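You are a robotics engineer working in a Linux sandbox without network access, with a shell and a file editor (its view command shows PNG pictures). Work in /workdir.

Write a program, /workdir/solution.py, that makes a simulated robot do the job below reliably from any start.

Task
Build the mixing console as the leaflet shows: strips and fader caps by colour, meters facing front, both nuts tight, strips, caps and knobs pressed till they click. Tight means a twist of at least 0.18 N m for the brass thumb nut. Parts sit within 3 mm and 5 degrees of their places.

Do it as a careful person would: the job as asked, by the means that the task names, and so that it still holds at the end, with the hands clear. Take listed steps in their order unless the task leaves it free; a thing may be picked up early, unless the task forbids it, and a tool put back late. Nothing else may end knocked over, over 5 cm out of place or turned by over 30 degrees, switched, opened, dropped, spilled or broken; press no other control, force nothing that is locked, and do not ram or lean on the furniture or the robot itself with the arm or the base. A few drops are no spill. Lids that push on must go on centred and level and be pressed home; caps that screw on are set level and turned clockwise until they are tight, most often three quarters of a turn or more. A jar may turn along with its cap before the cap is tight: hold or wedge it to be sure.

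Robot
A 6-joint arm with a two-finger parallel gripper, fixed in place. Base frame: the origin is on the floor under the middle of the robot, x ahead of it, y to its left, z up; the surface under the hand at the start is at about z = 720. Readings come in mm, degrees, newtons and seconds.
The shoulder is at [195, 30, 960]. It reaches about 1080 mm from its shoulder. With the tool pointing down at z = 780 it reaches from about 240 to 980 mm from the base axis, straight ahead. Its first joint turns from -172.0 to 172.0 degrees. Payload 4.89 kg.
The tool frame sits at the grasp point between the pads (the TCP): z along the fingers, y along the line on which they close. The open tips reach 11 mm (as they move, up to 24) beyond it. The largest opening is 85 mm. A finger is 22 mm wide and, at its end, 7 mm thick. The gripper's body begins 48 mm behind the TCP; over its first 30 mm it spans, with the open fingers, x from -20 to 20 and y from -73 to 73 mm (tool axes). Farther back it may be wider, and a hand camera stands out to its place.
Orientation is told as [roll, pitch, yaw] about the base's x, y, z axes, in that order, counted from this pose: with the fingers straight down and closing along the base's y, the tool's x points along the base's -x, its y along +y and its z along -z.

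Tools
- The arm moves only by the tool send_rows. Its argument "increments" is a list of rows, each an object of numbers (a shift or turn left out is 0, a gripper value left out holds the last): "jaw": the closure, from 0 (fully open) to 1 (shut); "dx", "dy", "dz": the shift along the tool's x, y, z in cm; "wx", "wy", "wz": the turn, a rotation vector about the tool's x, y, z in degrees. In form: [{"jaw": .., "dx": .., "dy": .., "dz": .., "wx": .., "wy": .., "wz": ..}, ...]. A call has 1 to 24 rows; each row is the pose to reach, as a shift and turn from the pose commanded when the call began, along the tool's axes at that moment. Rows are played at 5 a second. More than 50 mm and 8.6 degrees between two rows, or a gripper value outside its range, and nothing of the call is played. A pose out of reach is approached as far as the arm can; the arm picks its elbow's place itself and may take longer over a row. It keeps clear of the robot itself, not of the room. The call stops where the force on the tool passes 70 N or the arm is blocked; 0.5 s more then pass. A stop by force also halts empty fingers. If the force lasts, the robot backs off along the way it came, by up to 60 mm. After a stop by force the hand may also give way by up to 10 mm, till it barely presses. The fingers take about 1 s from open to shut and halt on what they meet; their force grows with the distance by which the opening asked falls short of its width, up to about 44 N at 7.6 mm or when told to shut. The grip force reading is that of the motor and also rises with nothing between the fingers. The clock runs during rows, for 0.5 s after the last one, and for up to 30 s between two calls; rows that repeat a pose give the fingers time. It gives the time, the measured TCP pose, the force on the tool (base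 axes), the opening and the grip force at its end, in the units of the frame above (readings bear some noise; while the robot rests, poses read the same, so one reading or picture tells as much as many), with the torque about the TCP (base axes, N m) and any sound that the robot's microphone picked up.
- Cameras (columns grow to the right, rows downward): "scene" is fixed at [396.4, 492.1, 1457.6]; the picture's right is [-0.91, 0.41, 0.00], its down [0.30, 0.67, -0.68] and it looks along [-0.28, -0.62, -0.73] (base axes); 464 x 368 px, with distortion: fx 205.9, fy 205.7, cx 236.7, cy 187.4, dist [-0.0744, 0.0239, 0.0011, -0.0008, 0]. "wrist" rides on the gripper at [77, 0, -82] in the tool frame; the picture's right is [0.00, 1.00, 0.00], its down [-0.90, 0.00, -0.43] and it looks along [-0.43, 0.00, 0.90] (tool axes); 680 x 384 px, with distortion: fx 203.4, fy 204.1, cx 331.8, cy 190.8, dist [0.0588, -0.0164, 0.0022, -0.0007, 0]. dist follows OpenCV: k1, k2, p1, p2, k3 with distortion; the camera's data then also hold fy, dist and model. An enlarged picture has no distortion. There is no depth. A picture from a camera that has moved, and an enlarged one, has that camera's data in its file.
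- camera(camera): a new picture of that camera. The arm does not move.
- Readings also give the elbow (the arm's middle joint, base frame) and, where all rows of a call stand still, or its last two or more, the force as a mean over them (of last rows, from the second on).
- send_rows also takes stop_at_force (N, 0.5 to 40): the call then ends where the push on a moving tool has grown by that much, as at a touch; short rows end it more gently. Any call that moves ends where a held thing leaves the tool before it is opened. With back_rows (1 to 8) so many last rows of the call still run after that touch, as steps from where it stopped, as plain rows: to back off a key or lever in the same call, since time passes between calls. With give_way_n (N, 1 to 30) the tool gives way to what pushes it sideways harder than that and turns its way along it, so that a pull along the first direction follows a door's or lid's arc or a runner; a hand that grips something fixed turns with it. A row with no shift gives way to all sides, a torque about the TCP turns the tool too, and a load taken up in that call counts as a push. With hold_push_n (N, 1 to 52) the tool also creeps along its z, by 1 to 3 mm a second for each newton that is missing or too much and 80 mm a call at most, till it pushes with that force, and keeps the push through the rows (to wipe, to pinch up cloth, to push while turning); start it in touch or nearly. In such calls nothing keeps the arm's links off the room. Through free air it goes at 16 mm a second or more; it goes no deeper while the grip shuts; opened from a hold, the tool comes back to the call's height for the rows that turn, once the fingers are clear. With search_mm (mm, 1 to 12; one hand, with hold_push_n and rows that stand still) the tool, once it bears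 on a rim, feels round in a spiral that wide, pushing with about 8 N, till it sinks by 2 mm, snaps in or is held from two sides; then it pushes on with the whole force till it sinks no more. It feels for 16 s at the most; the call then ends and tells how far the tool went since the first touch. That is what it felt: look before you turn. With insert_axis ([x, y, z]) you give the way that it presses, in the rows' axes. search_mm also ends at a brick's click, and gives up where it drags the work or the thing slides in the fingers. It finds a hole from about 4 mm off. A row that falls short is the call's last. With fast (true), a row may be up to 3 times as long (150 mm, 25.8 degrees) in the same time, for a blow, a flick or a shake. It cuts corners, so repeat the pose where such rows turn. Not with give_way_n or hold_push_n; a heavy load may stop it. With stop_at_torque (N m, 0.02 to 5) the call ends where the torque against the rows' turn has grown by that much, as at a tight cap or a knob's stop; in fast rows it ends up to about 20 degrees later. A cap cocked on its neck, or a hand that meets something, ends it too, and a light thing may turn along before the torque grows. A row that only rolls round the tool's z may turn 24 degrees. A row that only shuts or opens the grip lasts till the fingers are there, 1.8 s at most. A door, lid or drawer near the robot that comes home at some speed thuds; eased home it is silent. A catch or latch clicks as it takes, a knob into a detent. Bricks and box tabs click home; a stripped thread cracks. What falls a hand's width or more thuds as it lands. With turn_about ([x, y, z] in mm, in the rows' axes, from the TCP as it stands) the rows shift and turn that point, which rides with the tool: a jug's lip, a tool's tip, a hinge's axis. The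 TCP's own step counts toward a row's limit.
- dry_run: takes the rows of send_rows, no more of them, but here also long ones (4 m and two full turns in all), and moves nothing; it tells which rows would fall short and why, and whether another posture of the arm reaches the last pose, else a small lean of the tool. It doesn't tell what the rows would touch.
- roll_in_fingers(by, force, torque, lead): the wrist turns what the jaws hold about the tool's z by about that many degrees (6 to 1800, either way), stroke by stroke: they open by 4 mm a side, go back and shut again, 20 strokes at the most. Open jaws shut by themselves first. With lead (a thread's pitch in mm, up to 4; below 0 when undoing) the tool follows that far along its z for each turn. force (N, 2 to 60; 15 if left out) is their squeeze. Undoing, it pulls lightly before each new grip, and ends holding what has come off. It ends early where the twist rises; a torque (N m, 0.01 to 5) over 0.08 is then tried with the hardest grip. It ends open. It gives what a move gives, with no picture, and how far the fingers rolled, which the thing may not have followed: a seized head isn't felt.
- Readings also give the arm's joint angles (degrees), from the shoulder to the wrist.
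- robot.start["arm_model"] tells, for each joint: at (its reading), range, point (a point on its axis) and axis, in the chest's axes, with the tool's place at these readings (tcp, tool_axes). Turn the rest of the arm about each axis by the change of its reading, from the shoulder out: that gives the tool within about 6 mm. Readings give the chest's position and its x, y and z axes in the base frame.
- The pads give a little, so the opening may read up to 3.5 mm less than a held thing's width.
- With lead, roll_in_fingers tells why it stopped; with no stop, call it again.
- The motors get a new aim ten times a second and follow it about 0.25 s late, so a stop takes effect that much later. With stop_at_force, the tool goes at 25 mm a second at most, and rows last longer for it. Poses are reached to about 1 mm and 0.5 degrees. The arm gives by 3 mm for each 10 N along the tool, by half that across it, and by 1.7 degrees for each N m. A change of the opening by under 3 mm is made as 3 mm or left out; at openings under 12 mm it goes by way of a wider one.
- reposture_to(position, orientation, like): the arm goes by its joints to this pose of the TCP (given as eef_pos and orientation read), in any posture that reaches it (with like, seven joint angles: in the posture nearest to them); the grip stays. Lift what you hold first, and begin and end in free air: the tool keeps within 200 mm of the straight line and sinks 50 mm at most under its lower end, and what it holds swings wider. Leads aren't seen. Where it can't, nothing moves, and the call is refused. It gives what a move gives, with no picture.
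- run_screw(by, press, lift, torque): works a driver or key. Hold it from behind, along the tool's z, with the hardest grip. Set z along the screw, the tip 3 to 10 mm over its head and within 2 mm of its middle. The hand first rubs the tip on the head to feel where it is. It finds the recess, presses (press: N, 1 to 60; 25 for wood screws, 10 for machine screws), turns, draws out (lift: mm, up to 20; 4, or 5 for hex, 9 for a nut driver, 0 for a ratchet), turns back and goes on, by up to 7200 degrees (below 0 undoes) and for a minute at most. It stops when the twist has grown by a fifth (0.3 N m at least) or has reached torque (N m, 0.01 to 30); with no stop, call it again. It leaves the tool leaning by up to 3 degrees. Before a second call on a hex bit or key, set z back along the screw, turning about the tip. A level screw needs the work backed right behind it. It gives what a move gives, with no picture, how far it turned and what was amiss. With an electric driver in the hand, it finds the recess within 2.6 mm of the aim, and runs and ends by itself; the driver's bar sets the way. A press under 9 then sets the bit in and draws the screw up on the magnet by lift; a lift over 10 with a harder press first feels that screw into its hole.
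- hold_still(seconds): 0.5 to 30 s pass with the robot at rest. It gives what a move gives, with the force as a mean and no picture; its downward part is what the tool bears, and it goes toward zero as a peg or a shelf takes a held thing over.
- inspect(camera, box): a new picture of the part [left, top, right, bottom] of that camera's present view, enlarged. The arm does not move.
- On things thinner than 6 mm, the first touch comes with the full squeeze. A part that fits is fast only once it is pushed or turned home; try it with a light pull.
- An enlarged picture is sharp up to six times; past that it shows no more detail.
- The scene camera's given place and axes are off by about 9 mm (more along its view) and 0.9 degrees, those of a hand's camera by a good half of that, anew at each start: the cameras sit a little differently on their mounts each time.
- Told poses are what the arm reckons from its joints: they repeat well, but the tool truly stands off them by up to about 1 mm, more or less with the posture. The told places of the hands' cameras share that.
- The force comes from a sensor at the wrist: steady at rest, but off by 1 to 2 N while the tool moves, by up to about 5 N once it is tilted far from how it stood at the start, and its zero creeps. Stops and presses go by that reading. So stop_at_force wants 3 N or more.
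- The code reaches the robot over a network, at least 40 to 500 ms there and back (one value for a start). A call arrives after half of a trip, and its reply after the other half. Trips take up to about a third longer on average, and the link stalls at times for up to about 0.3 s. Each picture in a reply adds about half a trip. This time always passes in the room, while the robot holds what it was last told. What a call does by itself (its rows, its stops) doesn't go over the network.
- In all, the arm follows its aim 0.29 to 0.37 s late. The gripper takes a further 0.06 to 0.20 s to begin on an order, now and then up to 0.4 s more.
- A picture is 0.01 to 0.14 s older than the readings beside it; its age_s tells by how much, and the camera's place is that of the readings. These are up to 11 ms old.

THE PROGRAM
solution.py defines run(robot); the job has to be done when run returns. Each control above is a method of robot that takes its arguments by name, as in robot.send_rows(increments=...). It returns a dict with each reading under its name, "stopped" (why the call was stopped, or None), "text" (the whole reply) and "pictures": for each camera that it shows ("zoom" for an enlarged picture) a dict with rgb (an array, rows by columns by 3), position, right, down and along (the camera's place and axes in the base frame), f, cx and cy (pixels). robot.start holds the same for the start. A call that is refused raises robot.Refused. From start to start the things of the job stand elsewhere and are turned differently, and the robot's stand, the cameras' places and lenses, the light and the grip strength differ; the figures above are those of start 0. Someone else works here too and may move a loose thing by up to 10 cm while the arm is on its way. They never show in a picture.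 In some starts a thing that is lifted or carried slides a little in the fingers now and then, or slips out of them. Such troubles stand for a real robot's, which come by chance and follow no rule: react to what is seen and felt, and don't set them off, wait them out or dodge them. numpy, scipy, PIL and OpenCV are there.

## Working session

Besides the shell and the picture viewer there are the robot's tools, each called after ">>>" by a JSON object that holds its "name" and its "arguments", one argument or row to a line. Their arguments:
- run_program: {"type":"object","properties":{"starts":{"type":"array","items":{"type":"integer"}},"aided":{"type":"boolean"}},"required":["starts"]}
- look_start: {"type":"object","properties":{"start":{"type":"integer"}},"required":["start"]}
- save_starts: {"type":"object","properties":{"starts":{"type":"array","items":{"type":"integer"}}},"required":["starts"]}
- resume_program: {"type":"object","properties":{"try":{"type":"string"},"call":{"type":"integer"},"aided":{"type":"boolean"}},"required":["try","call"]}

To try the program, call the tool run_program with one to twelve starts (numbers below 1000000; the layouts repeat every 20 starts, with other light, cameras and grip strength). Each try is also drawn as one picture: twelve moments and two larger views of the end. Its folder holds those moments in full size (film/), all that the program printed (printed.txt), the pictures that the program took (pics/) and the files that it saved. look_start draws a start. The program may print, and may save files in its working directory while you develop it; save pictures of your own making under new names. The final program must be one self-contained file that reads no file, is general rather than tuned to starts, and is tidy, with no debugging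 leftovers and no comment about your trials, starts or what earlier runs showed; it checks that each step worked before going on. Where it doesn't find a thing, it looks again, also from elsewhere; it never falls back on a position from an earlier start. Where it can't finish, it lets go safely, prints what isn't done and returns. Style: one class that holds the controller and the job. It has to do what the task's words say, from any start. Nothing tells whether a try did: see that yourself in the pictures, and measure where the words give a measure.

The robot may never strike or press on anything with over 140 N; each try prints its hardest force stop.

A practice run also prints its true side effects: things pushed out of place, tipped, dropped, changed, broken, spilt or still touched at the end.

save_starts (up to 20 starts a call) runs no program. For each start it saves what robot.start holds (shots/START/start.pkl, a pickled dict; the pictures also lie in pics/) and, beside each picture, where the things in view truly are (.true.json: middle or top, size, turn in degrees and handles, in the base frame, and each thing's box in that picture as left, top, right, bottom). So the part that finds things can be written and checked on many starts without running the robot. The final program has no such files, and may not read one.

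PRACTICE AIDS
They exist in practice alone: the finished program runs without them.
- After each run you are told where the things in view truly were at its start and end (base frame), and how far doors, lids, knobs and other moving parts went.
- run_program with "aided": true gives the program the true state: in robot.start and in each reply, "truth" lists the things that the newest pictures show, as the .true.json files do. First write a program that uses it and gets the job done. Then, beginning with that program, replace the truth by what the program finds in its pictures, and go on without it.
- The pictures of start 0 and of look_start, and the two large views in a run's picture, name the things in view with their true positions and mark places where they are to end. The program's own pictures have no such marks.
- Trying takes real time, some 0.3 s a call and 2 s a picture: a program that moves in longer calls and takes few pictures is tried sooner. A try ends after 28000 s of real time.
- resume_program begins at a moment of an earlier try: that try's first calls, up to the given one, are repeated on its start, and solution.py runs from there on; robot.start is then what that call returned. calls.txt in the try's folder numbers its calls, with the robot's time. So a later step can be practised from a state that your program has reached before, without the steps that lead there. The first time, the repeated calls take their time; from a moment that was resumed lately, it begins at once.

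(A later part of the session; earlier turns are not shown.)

```bash
cd /workdir; sed -n 345,470p dev/p1_geo.py
```

```text
    pose[:3, :3] = u @ v
    return pose


def view_of(picture, mount_error, screens=()):
    """A picture with its camera; screens are the solids of the hand as it stood then."""
    rgb = np.asarray(picture['rgb'], np.float32)
    told = camera_pose(picture)
    return Record(rgb=rgb, tone=np.sqrt(rgb + 8), told=told, pose=told @ mount_error, blurred={}, screens=screens,
                  f=np.array([picture['f'], picture.get('fy', picture['f'])]), dist=picture.get('dist'),
                  centre=np.array([picture['cx'], picture['cy']]), size=np.array(rgb.shape[1::-1]))


def project(view, points, pose=None):
    """The pixels of points, and the size of a pixel there."""
    pose = view.pose if pose is None else pose
    local = (points - pose[:3, 3]) @ pose[:3, :3]
    depth = np.maximum(local[..., 2], 1.0)
    flat = local[..., :2] / depth[..., None]
    if view.dist is not None:
        k1, k2, p1, p2 = view.dist[:4]
        x, y = flat[..., 0], flat[..., 1]
        r2 = np.minimum(x * x + y * y, 3.5)
        radial = 1 + k1 * r2 + k2 * r2 * r2
        flat = np.stack([x * radial + 2 * p1 * x * y + p2 * (r2 + 2 * x * x),
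                         y * radial + 2 * p2 * x * y + p1 * (r2 + 2 * y * y)], -1)
    return flat * view.f + view.centre, depth / view.f[0]


def in_picture(view, pixels, margin=3):
    return ((pixels > margin) & (pixels < view.size - 1 - margin)).all(-1)


def sample(image, pixels):
    pixels = np.asarray(pixels, np.float32)
    return cv2.remap(image, pixels[..., 0], pixels[..., 1], cv2.INTER_LINEAR, borderMode=cv2.BORDER_REPLICATE)


def blurred(view, blur):
    blur = round(float(np.clip(blur, 0.7, 3.0)) * 3) / 3
    if blur not in view.blurred:
        view.blurred[blur] = cv2.GaussianBlur(view.tone, (0, 0), blur)
    return view.blurred[blur], blur


def hidden(eye, points, solids):
    """Which of the points lie behind one of the solids."""
    covered = np.zeros(len(points), bool)
    rays = points - eye
    for solid in solids:
        start = solid.planes[:, :3] @ eye + solid.planes[:, 3]
        slope = rays @ solid.planes[:, :3].T
        slope[np.abs(slope) < 1e-9] = 1e-9
        crossing = -start / slope
        enter = np.where(slope < 0, crossing, 0).max(1)
        leave = np.where(slope > 0, crossing, 1).min(1)
        covered |= enter < leave
    return covered


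def facing(eye, shape):
    """The numbers of the edge samples of a model that show from a point."""
    edges = shape.edges
    sight = unit(eye - edges[:, :3])
    one, two = (edges[:, 6:9] * sight).sum(1), (edges[:, 9:12] * sight).sum(1)
    keep = np.where(edges[:, 15] > 0, (one > 0) != (two > 0), np.maximum(one, two) > 0.12)
    keep = np.flatnonzero(keep & (np.abs((edges[:, 3:6] * sight).sum(1)) < 0.97))
    return keep[~hidden(eye, edges[keep, :3], shape.solids)]


def showing(view, shape, pose, screens=()):
    """The edge samples of a model that the view can show, in the model's axes."""
    edges = shape.edges[facing(put(inv(pose), view.pose[:3, 3]), shape)]
    edges = edges[in_picture(view, project(view, put(pose, edges[:, :3]))[0])]
    return edges[~hidden(view.pose[:3, 3], put(pose, edges[:, :3]), [*screens, *view.screens])]


def share_shown(view, shape, pose, screens=()):
    whole = shape.edges[facing(put(inv(pose), view.pose[:3, 3]), shape)]
    return showing(view, shape, pose, screens)[:, 16].sum() / whole[:, 16].sum()


def paint_of(view, shape, pose, screens=()):
    """The colours that the view shows at a model's colour samples."""
    eye, paint = view.pose[:3, 3], placed(pose, shape)
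    points = paint.paint[:, :3]
    pixels = project(view, points)[0]
    keep = ((paint.paint[:, 3:] * unit(eye - points)).sum(1) > 0.35) & in_picture(view, pixels)
    keep &= ~hidden(eye, points, [*paint.solids, *screens, *view.screens])
    return sample(view.rgb, pixels[keep][None])[0] if keep.any() else np.zeros((0, 3), np.float32)


def colour_of(samples, white):
    """The name of the colour that samples show, given how white looks. Glare may wash out most of them."""
    if len(samples) < 3:
        return None
    hue, saturation, value = cv2.cvtColor((samples / white).astype(np.float32)[None], cv2.COLOR_RGB2HSV)[0].T
    if np.percentile(value, 70) < 0.2:
        return None
    tinted = saturation > 0.38
    if tinted.mean() < 0.15:
        tinted = saturation > 0.16
        if tinted.mean() < 0.6:
            return 'white'
    votes = {name: np.mean(np.abs(wrap(hue[tinted] - wanted)) < 24) for name, wanted in HUES.items()}
    name = max(votes, key=votes.get)
    return name if votes[name] > 0.6 else None


def match(view, edges, pose, reach):
    """For each edge sample, the picture's nearest strong edge within reach, across its direction."""
    points = put(pose, edges[:, :3])
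    pixels, grain = project(view, points)
    along = unit(project(view, put(pose, edges[:, :3] + 0.2 * edges[:, 3:6]))[0] - pixels)
    across = along[:, ::-1] * [1, -1]
    bright = ((project(view, put(pose, edges[:, :3] + 0.2 * edges[:, 12:15]))[0] - pixels) * across).sum(1)
    span = max(reach / np.median(grain), 2.0)
    image, blur = blurred(view, span / 7)
    offsets = np.linspace(-span, span, 21)
    line = pixels[:, None] + offsets[:, None] * across[:, None]
    change = sum(sample(image, line + side * along[:, None] + blur * across[:, None])
                 - sample(image, line + side * along[:, None] - blur * across[:, None])
                 for side in (-1.2 * blur, 0, 1.2 * blur)) / 3
    strength = np.linalg.norm(change, axis=2)
    wrong_way = np.sign(bright)[:, None] * (change.max(2) + change.min(2)) < 0
    peaks = np.zeros(strength.shape, bool)
```

```bash
cd /workdir; sed -n 1,440p dev/p2_job.py
```

```text
# ---------------------------------------------------------------- the kit

def grips(width, tips, yaws, offsets=(0,), cost=0.0, middle=0.0):
    """Ways to hold a part across a width, with the fingertips at a height over its foot."""
    return [Record(width=width, cost=cost + 0.6 * abs(along),
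                   pose=shift(middle) @ turn(z=yaw) @ shift(along, 0, tips + tip_depth(width)) @ DOWN)
            for yaw in yaws for along in offsets]


def pinch(width, middle, rotation, long, tall, cost=0.0):
    """Two faces of a part that the pads can bear on, a width apart along the rotation's y axis."""
    contacts = lattice(*(np.linspace(-size / 2, size / 2, 1 + int(size / 1.5)) for size in (long, 0, tall)))
    return Record(width=width, pose=shift(*middle) @ rotation, contacts=contacts, cost=cost)


def kit():
    """The kinds of parts.

    period is the turn after which its outline looks the same, twin a pose that looks much like it, spins the turns in
    which it may be seated, entry the height at which it meets its place and push the force that seats it. grips are
    for seating it. For one that has fallen, turns are the ways it may lie, pinches the places to take it by, and
    steady is the lean from which it comes down upright.
    """
    around, halfway = range(0, 360, 30), range(0, 180, 15)
    across_x, across_y, across_z = turn(z=90), turn(), turn(x=90)
    any_axis = np.array([Rotation.align_vectors([way], [Z])[0].as_matrix() for way in directions(15)])
    strip = Record(shape=strip_model(False), period=360, twin=shift(-40) @ turn(z=180), spins=[0], entry=20, push=26,
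                   grips=grips(32, 25.2, (0, 180), (0, 12, -12, 24, -24, 36, -36)), steady=30,
                   turns=turns_of('ZYX', np.r_[:360:7.5], np.r_[-24:25:12], np.r_[:360:22.5]),
                   pinches=[pinch(2.5, (BLADE[0], 0, 37), across_x, 5, 9, 8)]
                   + [pinch(width, (x, 0, z), rotation, 24, tall, abs(x) / 6) for x in (0, 20, -20, 40, -40)
                      for width, z, rotation, tall in ((32, 25.8, across_y, 9), (27.2, 10, across_y, 18),
                                                       (31, 15.5, across_z, 26))])
    bridge = Record(shape=bridge_model(), period=360, twin=turn(z=180), spins=[0], entry=21, push=6,
                    grips=grips(30, 24, (90, -90), (0, 10, -10, 20, -20), middle=1), steady=40,
                    turns=turns_of('ZXY', np.r_[:360:6], np.r_[-20:21:10], np.r_[:360:30]),
                    pinches=[pinch(5.2, (0, y, 2.6), across_z, 30, 4, 40) for y in (81, -81)]
                    + [pinch(width, (x, y, z), rotation, 24, tall, abs(y) / 4) for y in (0, 20, -20, 40, -40)
                       for width, x, z, rotation, tall in ((30, 1, 24, across_x, 32), (38, 0, 2.6, across_x, 4),
                                                           (41.3, 1, 20.6, across_z, 24))])
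    nut = Record(shape=nut_model(), period=0, twin=None, spins=around, entry=16, push=6,
                 grips=grips(28, 5.5, around), steady=71, turns=any_axis,
                 pinches=[pinch(14, (0, 0, 7), across_z, 10, 10)]
                 + [pinch(28, (0, 0, 9.5), turn(z=yaw), 0, 8) for yaw in halfway])
    cap = Record(shape=cap_model(), period=180, twin=None, spins=[0, 180], entry=9, push=18,
                 grips=grips(14, 3.5, (0, 180), (0, 5, -5)) + grips(22, 3.5, (90, -90), (0, 5, -5), 12), steady=32,
                 turns=turns_of('ZYX', np.r_[:360:15], np.r_[:91:22.5], np.r_[:180:22.5]),
                 pinches=[pinch(22, (0, 0, 6.5), across_x, 12, 11), pinch(14, (0, 0, 6.5), across_y, 20, 11),
                          pinch(13, (0, 0, 6.5), across_z, 20, 12)])
    knob = Record(shape=knob_model(), period=0, twin=None, spins=[0], entry=11, push=20,
                  grips=grips(16, 3.5, around), steady=30, turns=any_axis,
                  pinches=[pinch(15, (0, 0, 7.4), across_z, 10, 10)]
                  + [pinch(16, (0, 0, 6.5), turn(z=yaw), 0, 12) for yaw in halfway])
    return {'strip': strip, 'bridge': bridge, 'nut': nut, 'cap': cap, 'knob': knob}


def righting_grips(part):
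    """Ways to hold a part as it lies, the cheapest first, each with the best lie in which to let it go over a floor.

    A part that cannot be brought near enough to upright is laid on its side, to be taken again from there. Grips like
    those that were tried before on the same spot cost more.
    """
    stances = turns_of('YZ', np.linspace(0, SLANT, 8), np.r_[:360:15]) @ DOWN[:3, :3]
    ups, slants = stances[:, 2].T, angle_of(-stances[:, 2, 2])
    corners, middle, found = corners_of(part.shape), middle_of(part.shape)[0], []
    for pinched, angle, flip in product(part.kind.pinches, range(0, 360, 5), (0, 180)):
        side = pinched.pose @ turn(y=angle) @ turn(z=flip)
        hand = part.pose @ side
        slant = lean(hand @ DOWN)
        if slant > SLANT + 12:
            continue
        back, opened = inv(side), hand_model(round(pinched.width + 6))
        contacts = put(back @ pinched.pose, pinched.contacts)
        leans = angle_of(back[:3, 2] @ ups)
        repeats = sum(apart(hand, other)[0] < 10 and np.abs((hand * other).sum(0)[1:3]).min() > 0.94
                      for other in part.tried)
        costs = np.where(leans < part.kind.steady, 0.3 * leans, 60 + 0.3 * np.abs(leans - 85) + 100 * (leans > 128))
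        costs += pinched.cost + 0.15 * (slant + slants) + 15 * repeats
        part_low, hand_low = (put(back, corners) @ ups).min(0), (opened.skin @ ups).min(0) - 2
        for x, tip in lattice(np.r_[-12:13:2], np.r_[-4:17:1.5]):
            covered = ((np.abs(contacts[:, 0] - x) < 9.5) & (contacts[:, 2] < tip - 1.5)).sum()
            if covered < 3:
                continue
            tcp = np.array([x, 0, tip - tip_depth(pinched.width)])
            floor = np.minimum(part_low, hand_low + tcp @ ups)
            height = put(back, middle) @ ups - floor
            totals = costs + 1.5 * height + 0.6 * (part_low - floor) ** 2 + 30 / np.sqrt(covered)
            best = totals.argmin()
            found.append((float(totals[best]), pinched.width, side, tcp, int(best), float(height[best])))
    for cost, width, side, tcp, stance, height in sorted(found, key=lambda item: item[0]):
        lie = shift(z=height)
        lie[:3, :3] = stances[stance] @ side[:3, :3].T
        yield Record(width=width, side=side, pose=side @ shift(*tcp), lie=lie @ shift(*-middle), cost=cost)


def fits_round(shape, grip):
    """Whether the hand, shut nearly to a grip's width, is clear of the part itself."""
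    hand = hand_model(round(grip.width + 3))
    return max(sunk(put(grip.pose, hand.skin), shape.solids), sunk(put(inv(grip.pose), shape.skin), hand.solids)) < -1.3


def steps_of(labels):
    """The leaflet's steps for the bays' colours; each is a list of parts, whose order is free."""
    kinds = kit()

    def part(name, kind, seat, colour=None, host=None, shape=None):
        return Record(name=name, sort=kind, kind=kinds[kind], shape=shape or kinds[kind].shape, colour=colour,
                      host=host, seat=shift(*seat), pose=None, last=None, seated=None, done=False, setbacks=0,
                      fallen=False, tried=[])

    strips = [part(f'{colour} strip', 'strip', bay, colour, shape=strip_model(colour != 'white'))
              for colour, bay in zip(labels, BAYS)]
    return [strips, [part('meter bridge', 'bridge', BRIDGE_SEAT)],
            [part(f'{side} nut', 'nut', stud) for side, stud in zip(('left', 'right'), STUDS)],
            [part(f'{strip.colour} fader cap', 'cap', BLADE + SEAT_OFFSET, strip.colour, strip) for strip in strips],
            [part(f'knob of the {strip.name}', 'knob', SHAFT + SEAT_OFFSET, None, strip) for strip in strips
             if strip.colour != 'white']]


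# ---------------------------------------------------------------- the job

class ConsoleBuilder:
    """Drives the arm, keeps track of where the things are and builds the console.

    A setback is raised as a RuntimeError; the part is then looked for anew and tried again.
    """
    TRIES = 12
    SEEN = 0.6                              # the agreement of edges from which a thing counts as seen
    UPRIGHT = 4.0                           # the lean up to which a part counts as standing
    WRIST = 168.0                           # how far the last joint is turned at the most
    REACH = 790.0                           # from the shoulder to the end of the forearm, nearly stretched
    LINKS = (242.0, 100.0, 127.0)           # from the TCP to the wrist's middle, and its two links to the forearm

    def __init__(self, robot):
        self.robot = robot
        self.troubles = (RuntimeError, ValueError, robot.Refused)
        self.heard = ''
        self.note(robot.start)
        self.aim = self.tool                # the pose that the arm was last told
        arm, chest = robot.start['arm_model'], shift(*robot.start['chest position'])
        chest[:3, :3] = np.transpose(robot.start['chest axes'])
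        self.shoulder = put(chest, arm['point'][0])
        self.side_step = (np.array(arm['tcp']) - arm['point'][0]) @ arm['axis'][1]
        self.mount_error = np.eye(4)
        self.lens = view_of(robot.start['pictures']['wrist'], self.mount_error)
        self.mount = inv(self.tool) @ self.lens.told
        self.white = np.full(3, 220.0)
        self.frame_shape = frame_model()
        self.frame = None
        self.floor = TABLE + BOARD
        self.site = shift(560, 0, self.floor)               # where the frame stood at first
        self.bench, self.keep_out = prism(rectangle(0, 0, 600, 1400), -BOARD, 0, 200), model()
        self.steps, self.parts = [], []
        self.vacated = []                   # the points at which a part has gone missing
        self.held = None                    # the part in the fingers, its grip and its pose in the tool's axes

    # ------------------------------------------------------------ the arm

    def note(self, reply):
        self.tool = shift(*reply['eef_pos'])
        self.tool[:3, :3] = Rotation.from_euler('xyz', reply['orientation'], degrees=True).as_matrix() @ DOWN[:3, :3]
        self.gap = reply['finger_gap']
        self.heard += ''.join(line for line in reply['text'].splitlines() if line.startswith('heard'))
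        return reply

    def send(self, rows, trail=(), **options):
        """Plays rows. A load that is missed on the way through the trail's poses fell some three rows earlier."""
        reply = self.note(self.robot.send_rows(increments=rows, **options))
        if self.held and ('left the tool' in reply['text'] or self.gap < self.held.grip.width - 5):
            self.aim = self.tool
            trail = trail or [self.tool]
            nearest = int(np.argmin([apart(pose, self.tool)[0] for pose in trail]))
            self.lose(self.held.part, trail[max(nearest - 3, 0)] @ self.held.pose, fallen=True)
            self.held = None
            raise RuntimeError('it slipped out of the fingers')
        return reply

    def arm_at(self, hand):
        """For a pose of the hand: the wrist's joints, how far the arm is stretched and the last joint is turned."""
        middle = put(hand, (0, 0, -self.LINKS[0]))
        x, y, _ = middle - self.shoulder
        swing = np.degrees(np.arctan2(y, x) - np.arcsin(min(self.side_step / np.hypot(x, y), 1.0)))
        side = put(turn(z=swing), Y)
        link = unit(np.cross(hand[:3, 2], side))
        joints = middle - np.cumsum([0 * Z, self.LINKS[1] * link, self.LINKS[2] * side], 0)
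        return Record(joints=joints, swing=swing, stretch=np.linalg.norm(joints[2] - self.shoulder),
                      wrist=np.degrees(np.arctan2(-link @ hand[:3, 1], -link @ hand[:3, 0])))

    def reaches(self, hand):
        """Whether the arm gets to a pose. A leaning hand needs more room from the robot's body."""
        arm = self.arm_at(hand)
        return abs(arm.wrist) < self.WRIST and 200 + 2.3 * lean(hand @ DOWN) < arm.stretch < self.REACH + 20

    def works_at(self, hand):
        """Whether the arm gets to a pose, and up and back from it."""
        ways_out = ((0, 0), (0, 60), (60, 60), (70, 0))
        return all(self.reaches(shift(z=up) @ hand @ shift(z=-back)) for up, back in ways_out)

    def bulk(self, hand, gap):
        """Points on the hand and on the wrist."""
        balls = self.arm_at(hand).joints[:, None] + 72 * unit(lattice(*[(-1, 0, 1)] * 3))
        return np.vstack([put(hand, hand_model(round(gap)).skin), *balls])

    def way(self, start, goal, pace):
        """Poses along a straight line, turning the way that the last joint allows."""
        yaws = [arm.swing + arm.wrist for arm in map(self.arm_at, (start, goal))]
        tilts = [six_of(turn(z=-yaw) @ pose @ DOWN)[3:] for yaw, pose in zip(yaws, (start, goal))]
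        one, other = (np.r_[pose[:3, 3], yaw, tilt] for pose, yaw, tilt in zip((start, goal), yaws, tilts))
        change = other - one
        count = int(max(np.linalg.norm(change[:3]) / pace, (abs(change[3]) + np.linalg.norm(change[4:])) / 8)) + 1
        return [shift(*at[:3]) @ turn(z=at[3]) @ turn(*at[4:]) @ DOWN for at in np.linspace(one, other, count + 1)[1:]]

    def follow(self, poses, gap=None, touch=None):
        """Goes through poses, one to a row. Returns False if a touch of that force ended it."""
        options = {'stop_at_force': touch} if touch else {}
        jaw = {} if gap is None else {'jaw': float(np.clip(1 - gap / 85, 0, 1))}
        for first in range(0, len(poses), 20):
            leg = poses[first:first + 20]
            sixes = [six_of(inv(self.aim) @ pose) / [10, 10, 10, 1, 1, 1] for pose in (*leg, leg[-1])]
            reply = self.send([dict(zip(('dx', 'dy', 'dz', 'wx', 'wy', 'wz'), map(float, six)), **jaw)
                               for six in sixes], poses, **options)
            if reply['stopped'] or 'out of reach' in reply['text']:
                self.aim = self.tool
                if touch and reply['stopped']:
                    return False
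                raise RuntimeError(f"the arm fell short ({reply['stopped'] or 'out of reach'})")
            self.aim = leg[-1]
        if not touch:
            lag = six_of(inv(self.aim) @ self.tool)
            self.aim = self.aim @ step(lag * (0.35 if np.abs(lag).max() < 0.8 else 1.0))
        return True

    def move(self, goal, pace, touch=None):
        """Goes straight to a pose, by pace mm a row."""
        return self.follow(self.way(self.aim, goal, pace), touch=touch)

    def rise(self, height):
        """Draws the hand straight back, out of any touch."""
        count = int(height / 15) + 1
        self.send([{'dz': -height / 10 * min(k / count, 1)} for k in range(1, count + 2)])
        self.aim = self.tool

    def jaws(self, gap):
        self.send([{'jaw': float(np.clip(1 - gap / 85, 0, 1))}])

    def press(self, force, shifts=(0,) * 5, **options):
        """Pushes along the fingers, through rows with these sideways shifts."""
        self.send([{'dx': x / 10} for x in shifts], hold_push_n=force, **options)
        self.aim = self.tool

    def safe_heights(self, poses, gap, margin):
        """The lowest heights of the TCP at which the hand and its load keep clear of everything in these poses."""
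        ground, heights = terrain(self.obstacles(), margin + 4), []
        for pose in poses:
            load = [put(pose @ self.held.pose, self.held.part.shape.skin)] if self.held else []
            heights.append(pose[2, 3] + margin - headroom(ground, np.vstack([self.bulk(pose, gap), *load])))
        return np.array(heights)

    def travel(self, goal, gap=None, via=()):
        """Goes to a pose over whatever is in the way. A load is carried low, so that it cannot fall far."""
        pace, margin = (20, 8) if self.held else (34, 16)
        poses = [self.aim]
        for stop in (*via, goal):
            poses += self.way(poses[-1], at_height(stop, self.aim[2, 3]), pace)
        needs = maximum_filter1d(self.safe_heights(poses, max(self.gap, gap or 0), margin), 3)
        if not self.held:
            needs = np.maximum(needs, self.floor + 110)
        needs[[0, -1]] = np.maximum(needs[[0, -1]], (self.aim[2, 3], goal[2, 3]))
        needs = np.minimum(np.maximum.accumulate(needs), np.maximum.accumulate(needs[::-1])[::-1])
        rows = np.arange(len(needs))
        heights = (needs - pace * np.abs(rows[:, None] - rows)).max(1)
        if heights[0] > self.aim[2, 3] + 1:
            self.move(at_height(self.aim, heights[0]), pace)
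        self.follow([at_height(pose, height) for pose, height in zip(poses[1:], heights[1:])], gap)
        if heights[-1] > goal[2, 3] + 0.1 and not (self.move(goal, 5, touch=8) if self.held else self.move(goal, 25)):
            raise RuntimeError('something stood in the way')

    # ------------------------------------------------------------ the things

    def standing(self, but=None):
        carried = self.held and self.held.part
        return [part for part in self.parts if part.pose is not None and part is not but and part is not carried]

    def things(self, but=None):
        """The solids of all that is known to stand about."""
        solids = solids_at(self.site, self.bench)
        if self.frame is not None:
            solids += solids_at(self.frame, self.frame_shape)
        return solids + [solid for part in self.standing(but) for solid in solids_at(part.pose, part.shape)]

    def obstacles(self, but=None):
        return self.things(but) + solids_at(self.site, self.keep_out)

    def hand_solids(self, but=None):
        solids = solids_at(self.tool, hand_model(round(self.gap)))
        if self.held and self.held.part is not but:
            solids += solids_at(self.tool @ self.held.pose, self.held.part.shape)
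        return solids

    def screens(self, part):
        return self.hand_solids(part) + self.things(part)

    def set_frame(self, pose):
        self.frame = pose
        for part in self.parts:
            if part.seated is not None:
                part.pose = pose @ part.seated

    def seat_of(self, part):
        return (part.host.pose if part.host else self.frame) @ part.seat

    def lose(self, part, near=None, fallen=False):
        """Forgets a part's pose. One that may have fallen is not taken to stand upright when it is looked for."""
        part.last = part.pose if near is None else near
        part.pose, part.seated, part.done, part.fallen = None, None, False, fallen
        self.vacated = [point for point in self.vacated if np.linalg.norm(point - part.last[:3, 3]) > 60]
        self.vacated.append(part.last[:3, 3])

    # ------------------------------------------------------------ seeing

    def snap(self, points, margin=10.0):
        """An enlarged picture of the hand camera that holds these points as far as it can."""
        pixels, grain = project(self.lens, np.asarray(points), self.tool @ self.mount @ self.mount_error)
        size, spare = self.lens.size, margin / np.median(grain)
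        low, high = np.clip(pixels.min(0) - spare, 0, size), np.clip(pixels.max(0) + spare, 0, size)
        extent = size * np.clip(((high - low) / size).max(), 1 / 6, 1)
        corner = np.clip((low + high - extent) / 2, 0, size - extent)
        reply = self.robot.inspect(camera='wrist', box=[int(round(v)) for v in (*corner, *(corner + extent))])
        return view_of(reply['pictures']['zoom'], self.mount_error)

    def bring_camera(self, point, distance, yaw, tilt):
        """Brings the hand camera over a point."""
        hand = turn(z=yaw) @ turn(y=tilt) @ DOWN
        eye = np.asarray(point) - distance * put(hand, (-0.2, 0, 0.98))
        hand[:3, 3] = eye - put(hand, self.mount[:3, 3])
        while self.arm_at(hand).stretch > self.REACH:
            hand[:3, 3] += 5 * unit(self.shoulder - hand[:3, 3]) * [1, 1, 0]
        hand[2, 3] = max(hand[2, 3], self.safe_heights([hand], 85, 16)[0])
        if not self.reaches(hand):
            raise RuntimeError('the camera cannot be brought there')
        self.travel(hand, None if self.held else 85)

    def look_around(self, point, half):
        """Views from above and from four sides of what lies within half of a point, as far as the arm gets there."""
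        views, swing = [], self.arm_at(shift(*point) @ DOWN).swing
        for yaw in np.array([135, 45, 0, -45, -135]) * np.copysign(1, self.arm_at(self.aim).wrist):
            try:
                self.bring_camera(point, 130 + half, swing + yaw, -20 if yaw else 10)
            except RuntimeError:
                continue
            views.append(self.snap(point + np.c_[circle(0, 0, 2 * half), np.zeros(24)], 0))
            views[-1].screens = self.hand_solids()
        return views

    def snap_patch(self, pose, long, wide):
        return self.snap(put(pose, np.c_[rectangle(0, 0, long, wide), np.zeros(4)]), 0)

    def console_shape(self):
        return joined(self.frame_shape, *(placed(part.seated, part.shape) for part in self.parts
                                          if part.seated is not None))

    def search_frame(self, view, centre, half):
        """The frame's pose in a view, wherever it stands near the centre, or None."""
        shape, screens = self.console_shape(), self.hand_solids()
        found = [fit([view], shape, guess, (8, 8, 15, 0, 0, 4), screens, reaches=(8, 5, 3, 2, 1))
                 for guess in likely_poses(view, shape, self.floor, centre, half, 360, 4)]
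        pose, quality = max(found, key=lambda pair: pair[1], default=(None, 0))
        return pose if quality > self.SEEN and share_shown(view, shape, pose) > 0.9 else None

    def find_frame(self):
        places = [(560, -150), (560, 200), (560, -500), (780, -150), (350, -350), (350, 350)]
        for x, y in places if self.frame is None else [self.frame[:2, 3], *places]:
            self.bring_camera((x, y, self.floor), 420, 0, 9)
            pose = self.search_frame(self.snap_patch(shift(x, y, self.floor), 440, 760), (x, y), 380)
            if pose is not None:
                return self.set_frame(pose)
        raise RuntimeError('the console frame is not to be seen')

    def calibrate_camera(self):
        """Measures how the hand camera sits on its mount, from views of the frame, and reads the bays' labels."""
        views, poses, error = [], [], 0.0
        for x, y, yaw, tilt in ((0, 0, 0, 12), (0, 180, 0, 9), (0, 0, -50, 5), (0, 0, -110, -8), (0, 0, 0, -20),
                                (0, 0, 110, 10), (0, 0, 60, -8), (0, -180, 0, 9)):
            self.bring_camera(put(self.frame, (x, y, 25)), 250, heading(self.frame) + yaw, tilt)
            view = self.snap(corners_of(self.frame_shape, self.frame), 8)
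            guess = self.search_frame(view, self.frame[:2, 3], 40)
            pose, quality = fit([view], self.frame_shape, self.frame if guess is None else guess, (20, 20, 20, 3, 3, 5),
                                self.hand_solids(), reaches=(10, 7, 4, 2.5, 1.5, 0.8))
            if quality > self.SEEN:
                views.append(view)
                poses.append(pose)
                self.mount_error, self.frame, error = calibrate(views, self.frame_shape, poses)
        if len(views) < 7 or error > 0.6:
            self.mount_error = np.eye(4)
            raise RuntimeError('the views of the console frame do not agree')
        self.floor, self.site = self.frame[2, 3], self.frame
        self.bench, self.keep_out = bench_model(), keep_out_model()
        labels = [paint_of(views[0], spots((LABEL_X - 4, LABEL_X + 4), (y - 13, y - 12, y + 12, y + 13), DECK),
                           poses[0]) for _, y, _ in BAYS]
        self.white = max((np.median(samples, 0) for samples in labels if len(samples)), key=np.min)
        colours = [colour_of(samples, self.white) for samples in labels]
        if set(colours) != set(COLOURS):
            raise RuntimeError('the labels cannot be read')
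        return colours

    def settle(self, view, part, guess):
        """The pose of a loose part near a guess, how well it agrees, and the share of it that shows."""
        screens, kind = self.screens(part), part.kind
        best = None
        for start in [guess] if kind.twin is None else [guess, guess @ kind.twin]:
            pose, quality = fit([view], part.shape, start, (4, 4, 0, 0, 0, 6 * (kind.period > 0)), screens)
            share = share_shown(view, part.shape, pose, screens)
            found = Record(pose=pose, quality=quality, share=share, evidence=share * (quality - 0.55),
                           colour=colour_of(paint_of(view, part.shape, pose, screens), self.white))
            if best is None or (quality > 0.55 and found.evidence > best.evidence):
                best = found
        if part.sort == 'knob':
            best.pose = shift(*best.pose[:3, 3]) @ turn(z=pointer_of(view, best.pose))
        return best

    def check_loose(self, view, target=None):
        """Updates the loose parts that a view shows, and forgets those that are no longer there."""
        loose = [part for part in self.standing() if part.seated is None and lean(part.pose) < self.UPRIGHT]
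        for part in loose:
            if part is not target and share_shown(view, part.shape, part.pose, self.screens(part)) < 0.7:
                continue
            found = self.settle(view, part, part.pose)
            if found.quality < 0.5:
                self.lose(part)
                continue
            part.pose = found.pose
            if part is target and part.colour not in (None, found.colour):
                owners = [other for other in loose if other.sort == part.sort and other.colour == found.colour]
                self.lose(part)
                for owner in owners:
                    part.pose, owner.pose = owner.pose, found.pose
                return
```

```bash
cd /workdir; sed -n 440,923p dev/p2_job.py
```

```text
    def overlaps(self, part, pose):
        """Whether a part at this pose would be in the same space as a thing that is known."""
        return sunk(put(pose, core_of(part.shape)), self.obstacles(part)) > 2

    def seek_lost(self, view, centre, half, floor):
        """Looks in a view for the parts whose places are not known, and at each find again, enlarged."""
        for sort in dict.fromkeys(part.sort for part in self.parts):
            lost = [part for part in self.parts if part.sort == sort and part.pose is None and not part.fallen]
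            if not lost:
                continue
            kind = lost[0].kind
            count = 4 + 2 * sum(part.sort == sort for part in self.parts)
            founds = [self.settle(view, lost[0], guess)
                      for guess in likely_poses(view, kind.shape, floor, centre, half, kind.period, count)]
            for found in sorted(founds, key=lambda found: -found.evidence):
                if not lost or found.quality < 0.45 or found.share < 0.5 or self.overlaps(lost[0], found.pose):
                    continue
                found = self.settle(self.snap(corners_of(kind.shape, found.pose), 12), lost[0], found.pose)
                owners = [part for part in lost if part.colour in (None, found.colour)]
                if owners and found.quality > 0.68:
                    owners[0].pose = found.pose
                    lost = [part for part in lost if part.pose is None]

    def survey(self, point, yaw=0.0, tilt=9.0):
        """Looks at the surroundings of a point, with the hand staying over the board."""
        x, y, _ = put(inv(self.frame), (*point[:2], self.floor))
        over = put(self.frame, (np.clip(x, -150, 100), np.clip(y, -330, 330), 15))
        self.bring_camera(over, 290, heading(self.frame) + yaw, tilt)
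        view = self.snap_patch(self.frame @ shift(x, y, 15), 270, 400)
        self.check_loose(view)
        self.seek_lost(view, point, 240, self.floor)

    def look_for(self, part, point, half):
        """The ways in which a part may lie within half of a point, the likeliest first."""
        views = self.look_around(point, half + middle_of(part.shape)[1])
        if len(views) < 2:
            return []
        if np.linalg.norm(point - self.frame[:3, 3]) < 170:
            self.see_frame(views, shift(*self.frame[:3, 3]))
        return lying(views, part, point, half, self.things(part), self.white)

    def search(self, part):
        """Looks for a part however it lies, outward from where it was last, and at each find again from near."""
        middle = middle_of(part.shape)[0]
        last = put(self.frame if part.last is None else part.last, middle)
        points = put(self.site, lattice(np.r_[-290:111:100], np.r_[-400:401:100], [0]))
        points = np.array([last, *sorted(points, key=lambda point: np.linalg.norm((point - last)[:2]))])
        points[:, 2] = np.minimum(heights_at(terrain(self.obstacles(), 10), points), self.floor + DECK) + 12
        for point in points:
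            for guess in self.look_for(part, point, 70):
                finds = self.look_for(part, put(guess.pose, middle), 15) if guess.worth > 0.05 else []
                if finds and finds[0].worth > 0.18 and finds[0].quality > 0.46:
                    part.pose, part.fallen = self.levelled(finds[0].pose), False
                    return
        part.setbacks += self.TRIES // 2
        raise RuntimeError('it is not to be seen')

    def levelled(self, pose):
        """The pose, set exactly upright if it stands on the board or the table."""
        floor = min((self.floor, self.floor - BOARD), key=lambda floor: abs(pose[2, 3] - floor))
        if lean(pose) < self.UPRIGHT and abs(pose[2, 3] - floor) < 1.5:
            return shift(*pose[:2, 3], floor) @ turn(z=heading(pose))
        return pose

    def find(self, part):
        """Looks where things have gone missing, then farther and from other sides till this part's place is known."""
        while self.vacated:
            self.survey(self.vacated.pop())
        places = [put(self.frame, (x, y, 0)) for x in (30, -120) for y in (290, -290, 0)]
        places.sort(key=lambda point: 0 if part.last is None else np.linalg.norm(point - part.last[:3, 3]))
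        for point, (yaw, tilt) in product(places[:3], ((25, -8), (-25, 16))):
            if part.pose is None and not part.fallen:
                self.survey(point, yaw, tilt)
        if part.pose is None:
            self.search(part)

    def see_held(self, views):
        """Measures how the held part lies in the fingers."""
        held = self.held
        shape, screens = held.part.shape, self.screens(held.part)
        pivot = self.tool @ shift(z=tip_depth(held.grip.width) - 4)
        expected = self.tool @ held.pose
        pose, quality = fit(views, shape, expected, (0.8, 0.4, 0.3, 0.2, 0.4, 0.3), screens, pivot=pivot)
        if quality < 0.75 or apart(pose, expected)[0] > 1.2:
            for x, z, pitch in product((0, -4, 4), (0, 4), (0, -7, 7)):
                start = pivot @ shift(x, 0, z) @ turn(y=pitch) @ inv(pivot) @ expected
                other, better = fit(views, shape, start, (4, 0.4, 4, 0.3, 8, 0.3), screens, pivot=pivot)
                if better > quality + 0.05:
                    pose, quality = other, better
        if quality < 0.5:
            raise RuntimeError('it is not seen in the fingers')
        if held.part.sort == 'knob':
            pose = pose @ turn(z=pointer_of(views[0], pose) - heading(pose))
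        held.pose = inv(self.tool) @ pose

    def see_frame(self, views, pivot):
        """Measures the frame's pose, by itself and by the parts on it."""
        loose = [solid for part in self.standing() if part.seated is None for solid in solids_at(part.pose, part.shape)]
        shape, screens = self.console_shape(), self.hand_solids() + loose
        frame, quality = fit(views, shape, self.frame, (3, 3, 0.4, 0, 0, 1), screens, pivot=pivot)
        for x, y in ((0, 0), (4, 0), (-4, 0), (0, 4), (0, -4)):
            if quality < 0.7:
                other, better = fit(views, shape, shift(x, y) @ self.frame, (6, 6, 0.4, 0, 0, 2), screens,
                                    reaches=(5, 3, 1.5, 1.0, 0.7), pivot=pivot)
                if better > quality:
                    frame, quality = other, better
        if quality > 0.55:
            self.set_frame(frame)
        return quality > 0.55

    def see_place(self, views, part):
        """Measures where the place of a part is."""
        pivot = shift(*self.seat_of(part)[:3, 3])
        if not self.see_frame(views, pivot):
            return False
        if part.host:
            pose, quality = fit(views, part.host.shape, part.host.pose, (1, 1, 0.3, 0, 0, 0.5),
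                                self.screens(part.host), reaches=(1.2, 0.7), pivot=pivot)
            if quality > self.SEEN:
                part.host.pose = pose
        return True

    # ------------------------------------------------------------ handling

    def plan(self, part):
        """The best way to take a part and to seat it, or None if its neighbours leave the fingers no room."""
        seat = self.seat_of(part)
        grounds = [terrain(self.obstacles(part), margin) for margin in (0.5, 1.2, 2.0, 3.0)]
        plans = []
        for grip in part.kind.grips:
            hand = part.pose @ grip.pose
            if not self.works_at(hand):
                continue
            for spare, cost in ((10, 0), (4, 10)):
                room = room_for(self.bulk(hand, grip.width + spare), grounds)
                if room:
                    break
            else:
                continue
            cost += grip.cost - 5 * room + 0.03 * abs(wrap(heading(hand @ DOWN)))
            for spin in part.kind.spins:
                final = seat @ turn(z=spin) @ grip.pose
                room = room_for(self.bulk(final, grip.width + 4), grounds[:3])
                if room and self.reaches(final):
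                    extra = 0.1 * abs(wrap(heading(final @ DOWN) - heading(self.frame))) - 10 * room
                    plans.append(Record(grip=grip, opening=grip.width + spare, spin=spin, cost=cost + extra))
        return min(plans, key=lambda plan: plan.cost, default=None)

    def sweep(self, hand, gap, backs):
        """Points on the hand as it is drawn back from a pose by these distances."""
        return np.vstack([self.bulk(hand @ shift(z=-back), gap) for back in backs])

    def free_place(self, part, grip, lie):
        """The pose of the hand at the nearest place on the board or table with room for a part that lies so."""
        ground = terrain(self.obstacles(part), 6)
        places = put(self.site, lattice(np.r_[-240:-159:20, -30:111:20], np.r_[-370:371:20], [0]))
        places[:, 2] = heights_at(ground, places)
        fringe = lattice((-16, 0, 16), (-16, 0, 16), [0])
        start = part.pose @ grip.pose
        wrist = self.arm_at(start).wrist
        for place in sorted(places[places[:, 2] < self.floor + 1], key=lambda at: np.linalg.norm(at - start[:3, 3])):
            poses = [shift(*place) @ turn(z=heading(self.site) - heading(lie) + yaw) @ lie for yaw in range(0, 360, 30)]
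            for pose in sorted(poses, key=lambda pose: abs(self.arm_at(pose @ grip.pose).wrist - wrist)):
                hand, covered = pose @ grip.pose, np.vstack(put(pose, part.shape.skin) + fringe[:, None])
                if (np.ptp(heights_at(ground, covered)) < 1 and self.works_at(hand)
                        and headroom(ground, self.sweep(hand, grip.width + 6, (0, 30, 60))) > 0
                        and all(map(self.reaches, self.way(shift(z=40) @ start, shift(z=40) @ hand, 40)))):
                    return hand
        return None

    def plan_righting(self, part):
        """The best way to take a part however it lies and to put it down elsewhere."""
        grounds = [terrain(self.obstacles(part), margin) for margin in (0.4, 1.2, 2.5)]
        best = Record(cost=np.inf)
        for grip in righting_grips(part):
            hand = part.pose @ grip.pose
            if grip.cost >= best.cost:
                break
            if not room_for(self.bulk(hand, grip.width), grounds[:1]) or not self.works_at(hand):
                continue
            for spare, cost in ((10, 0), (6, 3), (3, 8)):
                room = room_for(np.vstack([self.bulk(hand, grip.width),
                                           self.sweep(hand, grip.width + spare, range(0, 41, 8))]), grounds)
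                cost += grip.cost + 6 * (2.5 - room)
                if room and cost < best.cost and fits_round(part.shape, grip):
                    best = Record(grip=grip, opening=grip.width + spare, spin=0, cost=cost)
        place = self.free_place(part, best.grip, best.grip.lie) if best.cost < np.inf else None
        if place is None:
            raise RuntimeError('the fingers cannot get at it')
        return best, place

    def stand_up(self, part):
        """Takes a part that lies badly or has no room round it, and puts it down in the open."""
        plan, place = self.plan_righting(part)
        hand, ground = part.pose @ plan.grip.pose, terrain(self.obstacles(), 3)
        part.tried.append(part.pose @ plan.grip.side)
        hovers = [hand @ shift(z=-back) for back in range(25, 81, 5)]
        self.travel(next((hover for hover in hovers if headroom(ground, self.bulk(hover, plan.opening)) > 4),
                         hovers[-1]), plan.opening)
        view, screens = self.snap(corners_of(part.shape, part.pose), 15), self.screens(part)
        pose, quality = fit([view], all_round(part.shape), part.pose, (0.7, 0.7, 0.7, 1, 1, 1), screens,
                            pivot=part.pose @ plan.grip.side)
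        if quality > 0.5:
            part.pose = pose
        elif quality < 0.25 and share_shown(view, part.shape, part.pose, screens) > 0.5:
            raise RuntimeError('it is no longer there')
        self.move(part.pose @ plan.grip.pose @ shift(z=-20), pace=6, touch=6)
        self.grasp(part, plan)
        self.set_down(place)

    def set_down(self, place):
        part = self.held.part
        self.travel(shift(z=8) @ place)
        self.move(shift(z=-1) @ place, pace=1.5, touch=4)
        last = self.tool @ self.held.pose
        self.let_go(6)
        self.lose(part, last, fallen=True)
        self.rise(60)

    def approach(self, part):
        """Hovers over a part that stands with room round it, and sees that it is where the plan has it."""
        for _ in range(8):
            self.find(part)
            plan = self.plan(part) if lean(part.pose) < self.UPRIGHT else None
            if plan is None:
                self.stand_up(part)
                continue
            expected = part.pose
            hand = expected @ plan.grip.pose
            self.travel(at_height(hand, self.safe_heights([hand], plan.opening, 9)[0]), plan.opening)
            self.check_loose(self.snap(corners_of(part.shape, expected), 30), part)
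            if part.pose is not None and np.all(np.array(apart(part.pose, expected)) < (3, 8)):
                return plan
        raise RuntimeError('it does not stay in its place')

    def grasp(self, part, plan):
        if not self.move(part.pose @ plan.grip.pose, pace=3, touch=5):
            raise RuntimeError('the fingers met something')
        self.jaws(0)
        if abs(self.gap - plan.grip.width) > 2.5:
            self.jaws(plan.opening)
            raise RuntimeError('the fingers did not close on it')
        seen, pose = inv(self.tool) @ part.pose, inv(plan.grip.pose)
        pose[[0, 2], 3] = seen[[0, 2], 3]
        self.held = Record(part=part, grip=plan.grip, pose=pose, spin=plan.spin)

    def goal(self, height=0.0):
        """The pose of the hand at which the held part is at this height over its seat."""
        held = self.held
        return self.seat_of(held.part) @ shift(z=height) @ turn(z=held.spin) @ inv(held.pose)

    def height(self):
        """How far the held part is over its seat."""
        return (inv(self.seat_of(self.held.part)) @ self.tool @ self.held.pose)[2, 3]

    def line_up(self):
        """Holds the part over its place and measures the two against each other.

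        The bridge comes in from the side, along its seat, and not over the frame's back edge. If the place is not
        seen from higher up either, the part is put down and the frame is looked for.
        """
        part, left, height = self.held.part, self.frame[:3, 1], self.held.part.kind.entry + 14
        for _ in range(3):
            hover = self.goal(height)
            beside = shift(*left * (left @ (self.aim - hover)[:3, 3])) @ hover
            self.travel(hover, via=[beside] * (part.sort == 'bridge'))
            before = self.goal()
            corners = corners_of(part.shape, self.tool @ self.held.pose)
            views = [self.snap(np.vstack([corners, self.seat_of(part)[:3, 3]]), 35)]
            if part.sort == 'bridge':
                hole = min(put(self.frame, STUDS), key=lambda stud: np.linalg.norm(stud - views[0].pose[:3, 3]))
                views.append(self.snap([hole, hole + height * Z], 35))
            self.see_held(views)
            if not self.see_place(views, part):
                height += 20
            elif np.all(np.array(apart(before, self.goal())) < (3, 2.5)):
                return
        self.recover(part)
        self.find_frame()
        raise RuntimeError('it cannot be lined up with its place')

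    def enter(self, feel):
        """Lowers the held part into or onto its place. If it stands on a rim, it may feel round for the way in."""
        entry = self.held.part.kind.entry
        self.move(self.goal(entry + 3), pace=6)
        self.move(self.goal(-1), pace=1.5, touch=4)
        if feel and self.height() > 0.65 * entry:
            self.press(10, search_mm=3)
        return self.height() < 0.65 * entry

    def push_home(self):
        """Presses the held part till it clicks. The bridge is eased to and fro, to drop between the frame's cheeks."""
        part = self.held.part
        if part.sort == 'bridge':
            self.press(part.kind.push, (0, 0, 0, -1, -2.2, -2.2, -2.2, 0, 2.2, 2.2, 2.2, 0, 0))
            home = self.height() < 0.35 * part.kind.entry
        else:
            for force in (part.kind.push, part.kind.push + 10):
                self.press(force, (0,) * 6)
                if 'snap' in self.heard:
                    break
            home = 'snap' in self.heard
        self.press(2)
        if not home and part.sort != 'bridge':
            home = not self.move(self.aim @ shift(z=-4), pace=0.5, touch=4)
        if home:
            self.let_go(4)
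            if part.sort == 'knob':
                self.set_pointer(part)
        return home

    def set_pointer(self, part):
        """Turns the knob between the open fingers on its shaft till it points to the back."""
        seat, opening = self.seat_of(part), self.gap
        for _ in range(3):
            error = wrap(pointer_of(self.snap(corners_of(part.shape, seat), 5), seat) - heading(seat))
            goal = seat @ turn(z=-np.clip(error, -40, 40)) @ inv(seat) @ self.aim
            if abs(error) < 2 or not self.reaches(goal):
                return
            self.jaws(0)
            self.move(goal, pace=1, touch=8)
            self.jaws(opening)

    def roll(self, by, force, torque):
        """Turns the nut between the fingers clockwise. Returns True if the twist has reached the torque."""
        reply = self.note(self.robot.roll_in_fingers(by=by, force=force, torque=torque, lead=1.0))
        self.aim = self.tool
        if self.gap < 20:
            raise RuntimeError('the fingers lost it')
        return 'rose to the torque' in reply['text']

    def screw_on(self):
        """Turns the held nut down its thread, setting the fingers low on it anew every two turns.

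        Once it is tight, it is turned on for a margin, as far as the hardest grip takes it.
        """
        part = self.held.part
        self.press(part.kind.push)
        if self.height() > THREAD + 3:
            return False
        over = shift(*put(self.seat_of(part), (0, 0, 7.5 + tip_depth(self.held.grip.width))))
        part.pose, self.held = self.seat_of(part), None
        for by in (360, *[720] * 8):
            tight = self.roll(by, 15, 1.15 * TIGHT)
            self.move(over @ turn(z=heading(self.aim @ DOWN)) @ DOWN, pace=2, touch=6)
            if tight:
                self.roll(30, 60, 1.9 * TIGHT)
                return True
        raise RuntimeError('it does not get tight')

    def let_go(self, spare):
        width, self.held = self.held.grip.width, None
        self.jaws(width + spare)

    def sits(self, part, view):
        """Whether a view shows a part in its place; if so, its pose on the frame is noted."""
        seat, period = self.seat_of(part), part.kind.period
        place = seat @ turn(z=heading(part.pose) - heading(seat)) if period < 360 else seat
        pose, quality = fit([view], part.shape, place, (1, 1, 0, 0, 0, 1.5 * (period > 0)), self.screens(part))
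        if quality < 0.5 or np.any(np.array(apart(pose, place)) > (2.2, 3.5)):
            return False
        part.pose, part.seated = pose, inv(self.frame) @ pose
        return True

    def review(self, parts):
        """Looks at the console from above, and from other sides if need be. Parts not seen in place count as lost."""
        unseen = list(parts)
        for yaw, tilt in ((0, 10), (60, -5), (-60, 0)):
            self.bring_camera(put(self.frame, (0, 0, 45)), 220, heading(self.frame) + yaw, tilt)
            view = self.snap_patch(self.frame @ shift(z=45), 200, 280)
            if not self.see_frame([view], shift(*self.frame[:3, 3])):
                self.find_frame()
                continue
            unseen = [part for part in unseen if not self.sits(part, view)]
            if not unseen:
                return
        for part in unseen:
            self.lose(part, fallen=True)

    def on_seat(self):
        """Whether the held part is in its place already, though perhaps not home."""
        kind = self.held.part.kind
        off = inv(self.seat_of(self.held.part)) @ self.tool @ self.held.pose
        return (np.linalg.norm(off[:2, 3]) < 2.5 and off[2, 3] < 0.5 * kind.entry
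                and (self.held.part.sort == 'nut' or abs(wrap(heading(off) - self.held.spin)) < 4))

    def assemble(self, part):
        self.grasp(part, self.approach(part))
        for attempt in range(4):
            self.heard = ''
            entered = attempt == 0 and self.on_seat()
            if not entered:
                self.line_up()
                entered = self.enter(attempt > 0)
            seated = inv(self.frame) @ self.seat_of(part) @ turn(z=self.held.spin)
            if entered and (self.screw_on() if part.sort == 'nut' else self.push_home()):
                break
            self.rise(part.kind.entry + 10 - self.height())
        else:
            raise RuntimeError('it does not go into its place')
        part.seated, part.pose = seated, self.frame @ seated
        self.rise(30)
        if part.sort == 'bridge' or not self.sits(part, self.snap(corners_of(part.shape, part.pose), 25)):
            self.review([part])
        if part.seated is None:
            raise RuntimeError('it is not seen in its place')
        part.done = True

    def recover(self, part):
        """Gets the hand clear and empty after a setback. A load goes to a free place, else back or straight down."""
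        for attempt in range(3):
            try:
                if not self.held and self.gap < 3:
                    self.jaws(part.kind.grips[0].width + 4)
                self.rise(35)
                if self.held:
                    grip = Record(pose=inv(self.held.pose), width=self.held.grip.width)
                    places = (self.free_place(part, grip, getattr(self.held.grip, 'lie', turn())),
                              part.pose @ grip.pose, at_height(self.aim, self.safe_heights([self.aim], self.gap, 0)[0]))
                    self.set_down(next(place for place in places[attempt:] if place is not None))
                break
            except self.troubles as setback:
                print(f'{part.name}: {setback}')
        if part.pose is not None and not self.held:
            self.lose(part, fallen=True)

    def get_bearings(self):
        """Finds the frame, reads its labels and looks over the parts on either side of it."""
        for attempt in range(3):
            try:
                self.find_frame()
                self.steps = steps_of(self.calibrate_camera())
                break
            except RuntimeError as setback:
                print(f'console frame: {setback}')
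        else:
            raise RuntimeError('the console frame cannot be measured')
        self.parts = [part for parts in self.steps for part in parts]
        for side in (-290, 290):
            self.survey(put(self.frame, (30, side, 0)))

    def work(self):
        """Goes through the steps in their order. Within one, a fallen part comes first, then the one nearest to the
        frame, which is carried over the fewest others; one that keeps giving trouble waits for the rest."""
        while True:
            waiting = next((waiting for parts in self.steps
                            if (waiting := [part for part in parts if not part.done])), None)
            if waiting is None:
                return
            part = min(waiting, key=lambda part: (part.setbacks // 4, not part.fallen,
                                                  0 if part.pose is None else apart(part.pose, self.frame)[0]))
            if part.setbacks >= self.TRIES or self.held:
                raise RuntimeError(f'the {part.name} was tried too often')
            try:
                self.assemble(part)
                print(f'{part.name}: in place')
                if len(waiting) == 1:
                    self.review([part for part in self.parts if part.done])
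            except self.troubles as setback:
                print(f'{part.name}: {setback}')
                part.setbacks += 1
                self.recover(part)

    def withdraw(self):
        """Leaves the hand empty and clear. A load is lowered till it touches before it is let go."""
        if self.held:
            self.move(at_height(self.aim, TABLE), pace=3, touch=4)
            self.let_go(6)
        self.rise(60)

    def build(self):
        for stages in ((self.get_bearings, self.work), (self.withdraw,)):
            try:
                for stage in stages:
                    stage()
            except self.troubles as trouble:
                print(f'stopped: {trouble}')
        undone = [part.name for part in self.parts if not part.done] if self.parts else ['everything']
        print(f'not done: {", ".join(undone)}' if undone else 'the console is built')


def run(robot):
    ConsoleBuilder(robot).build()
```

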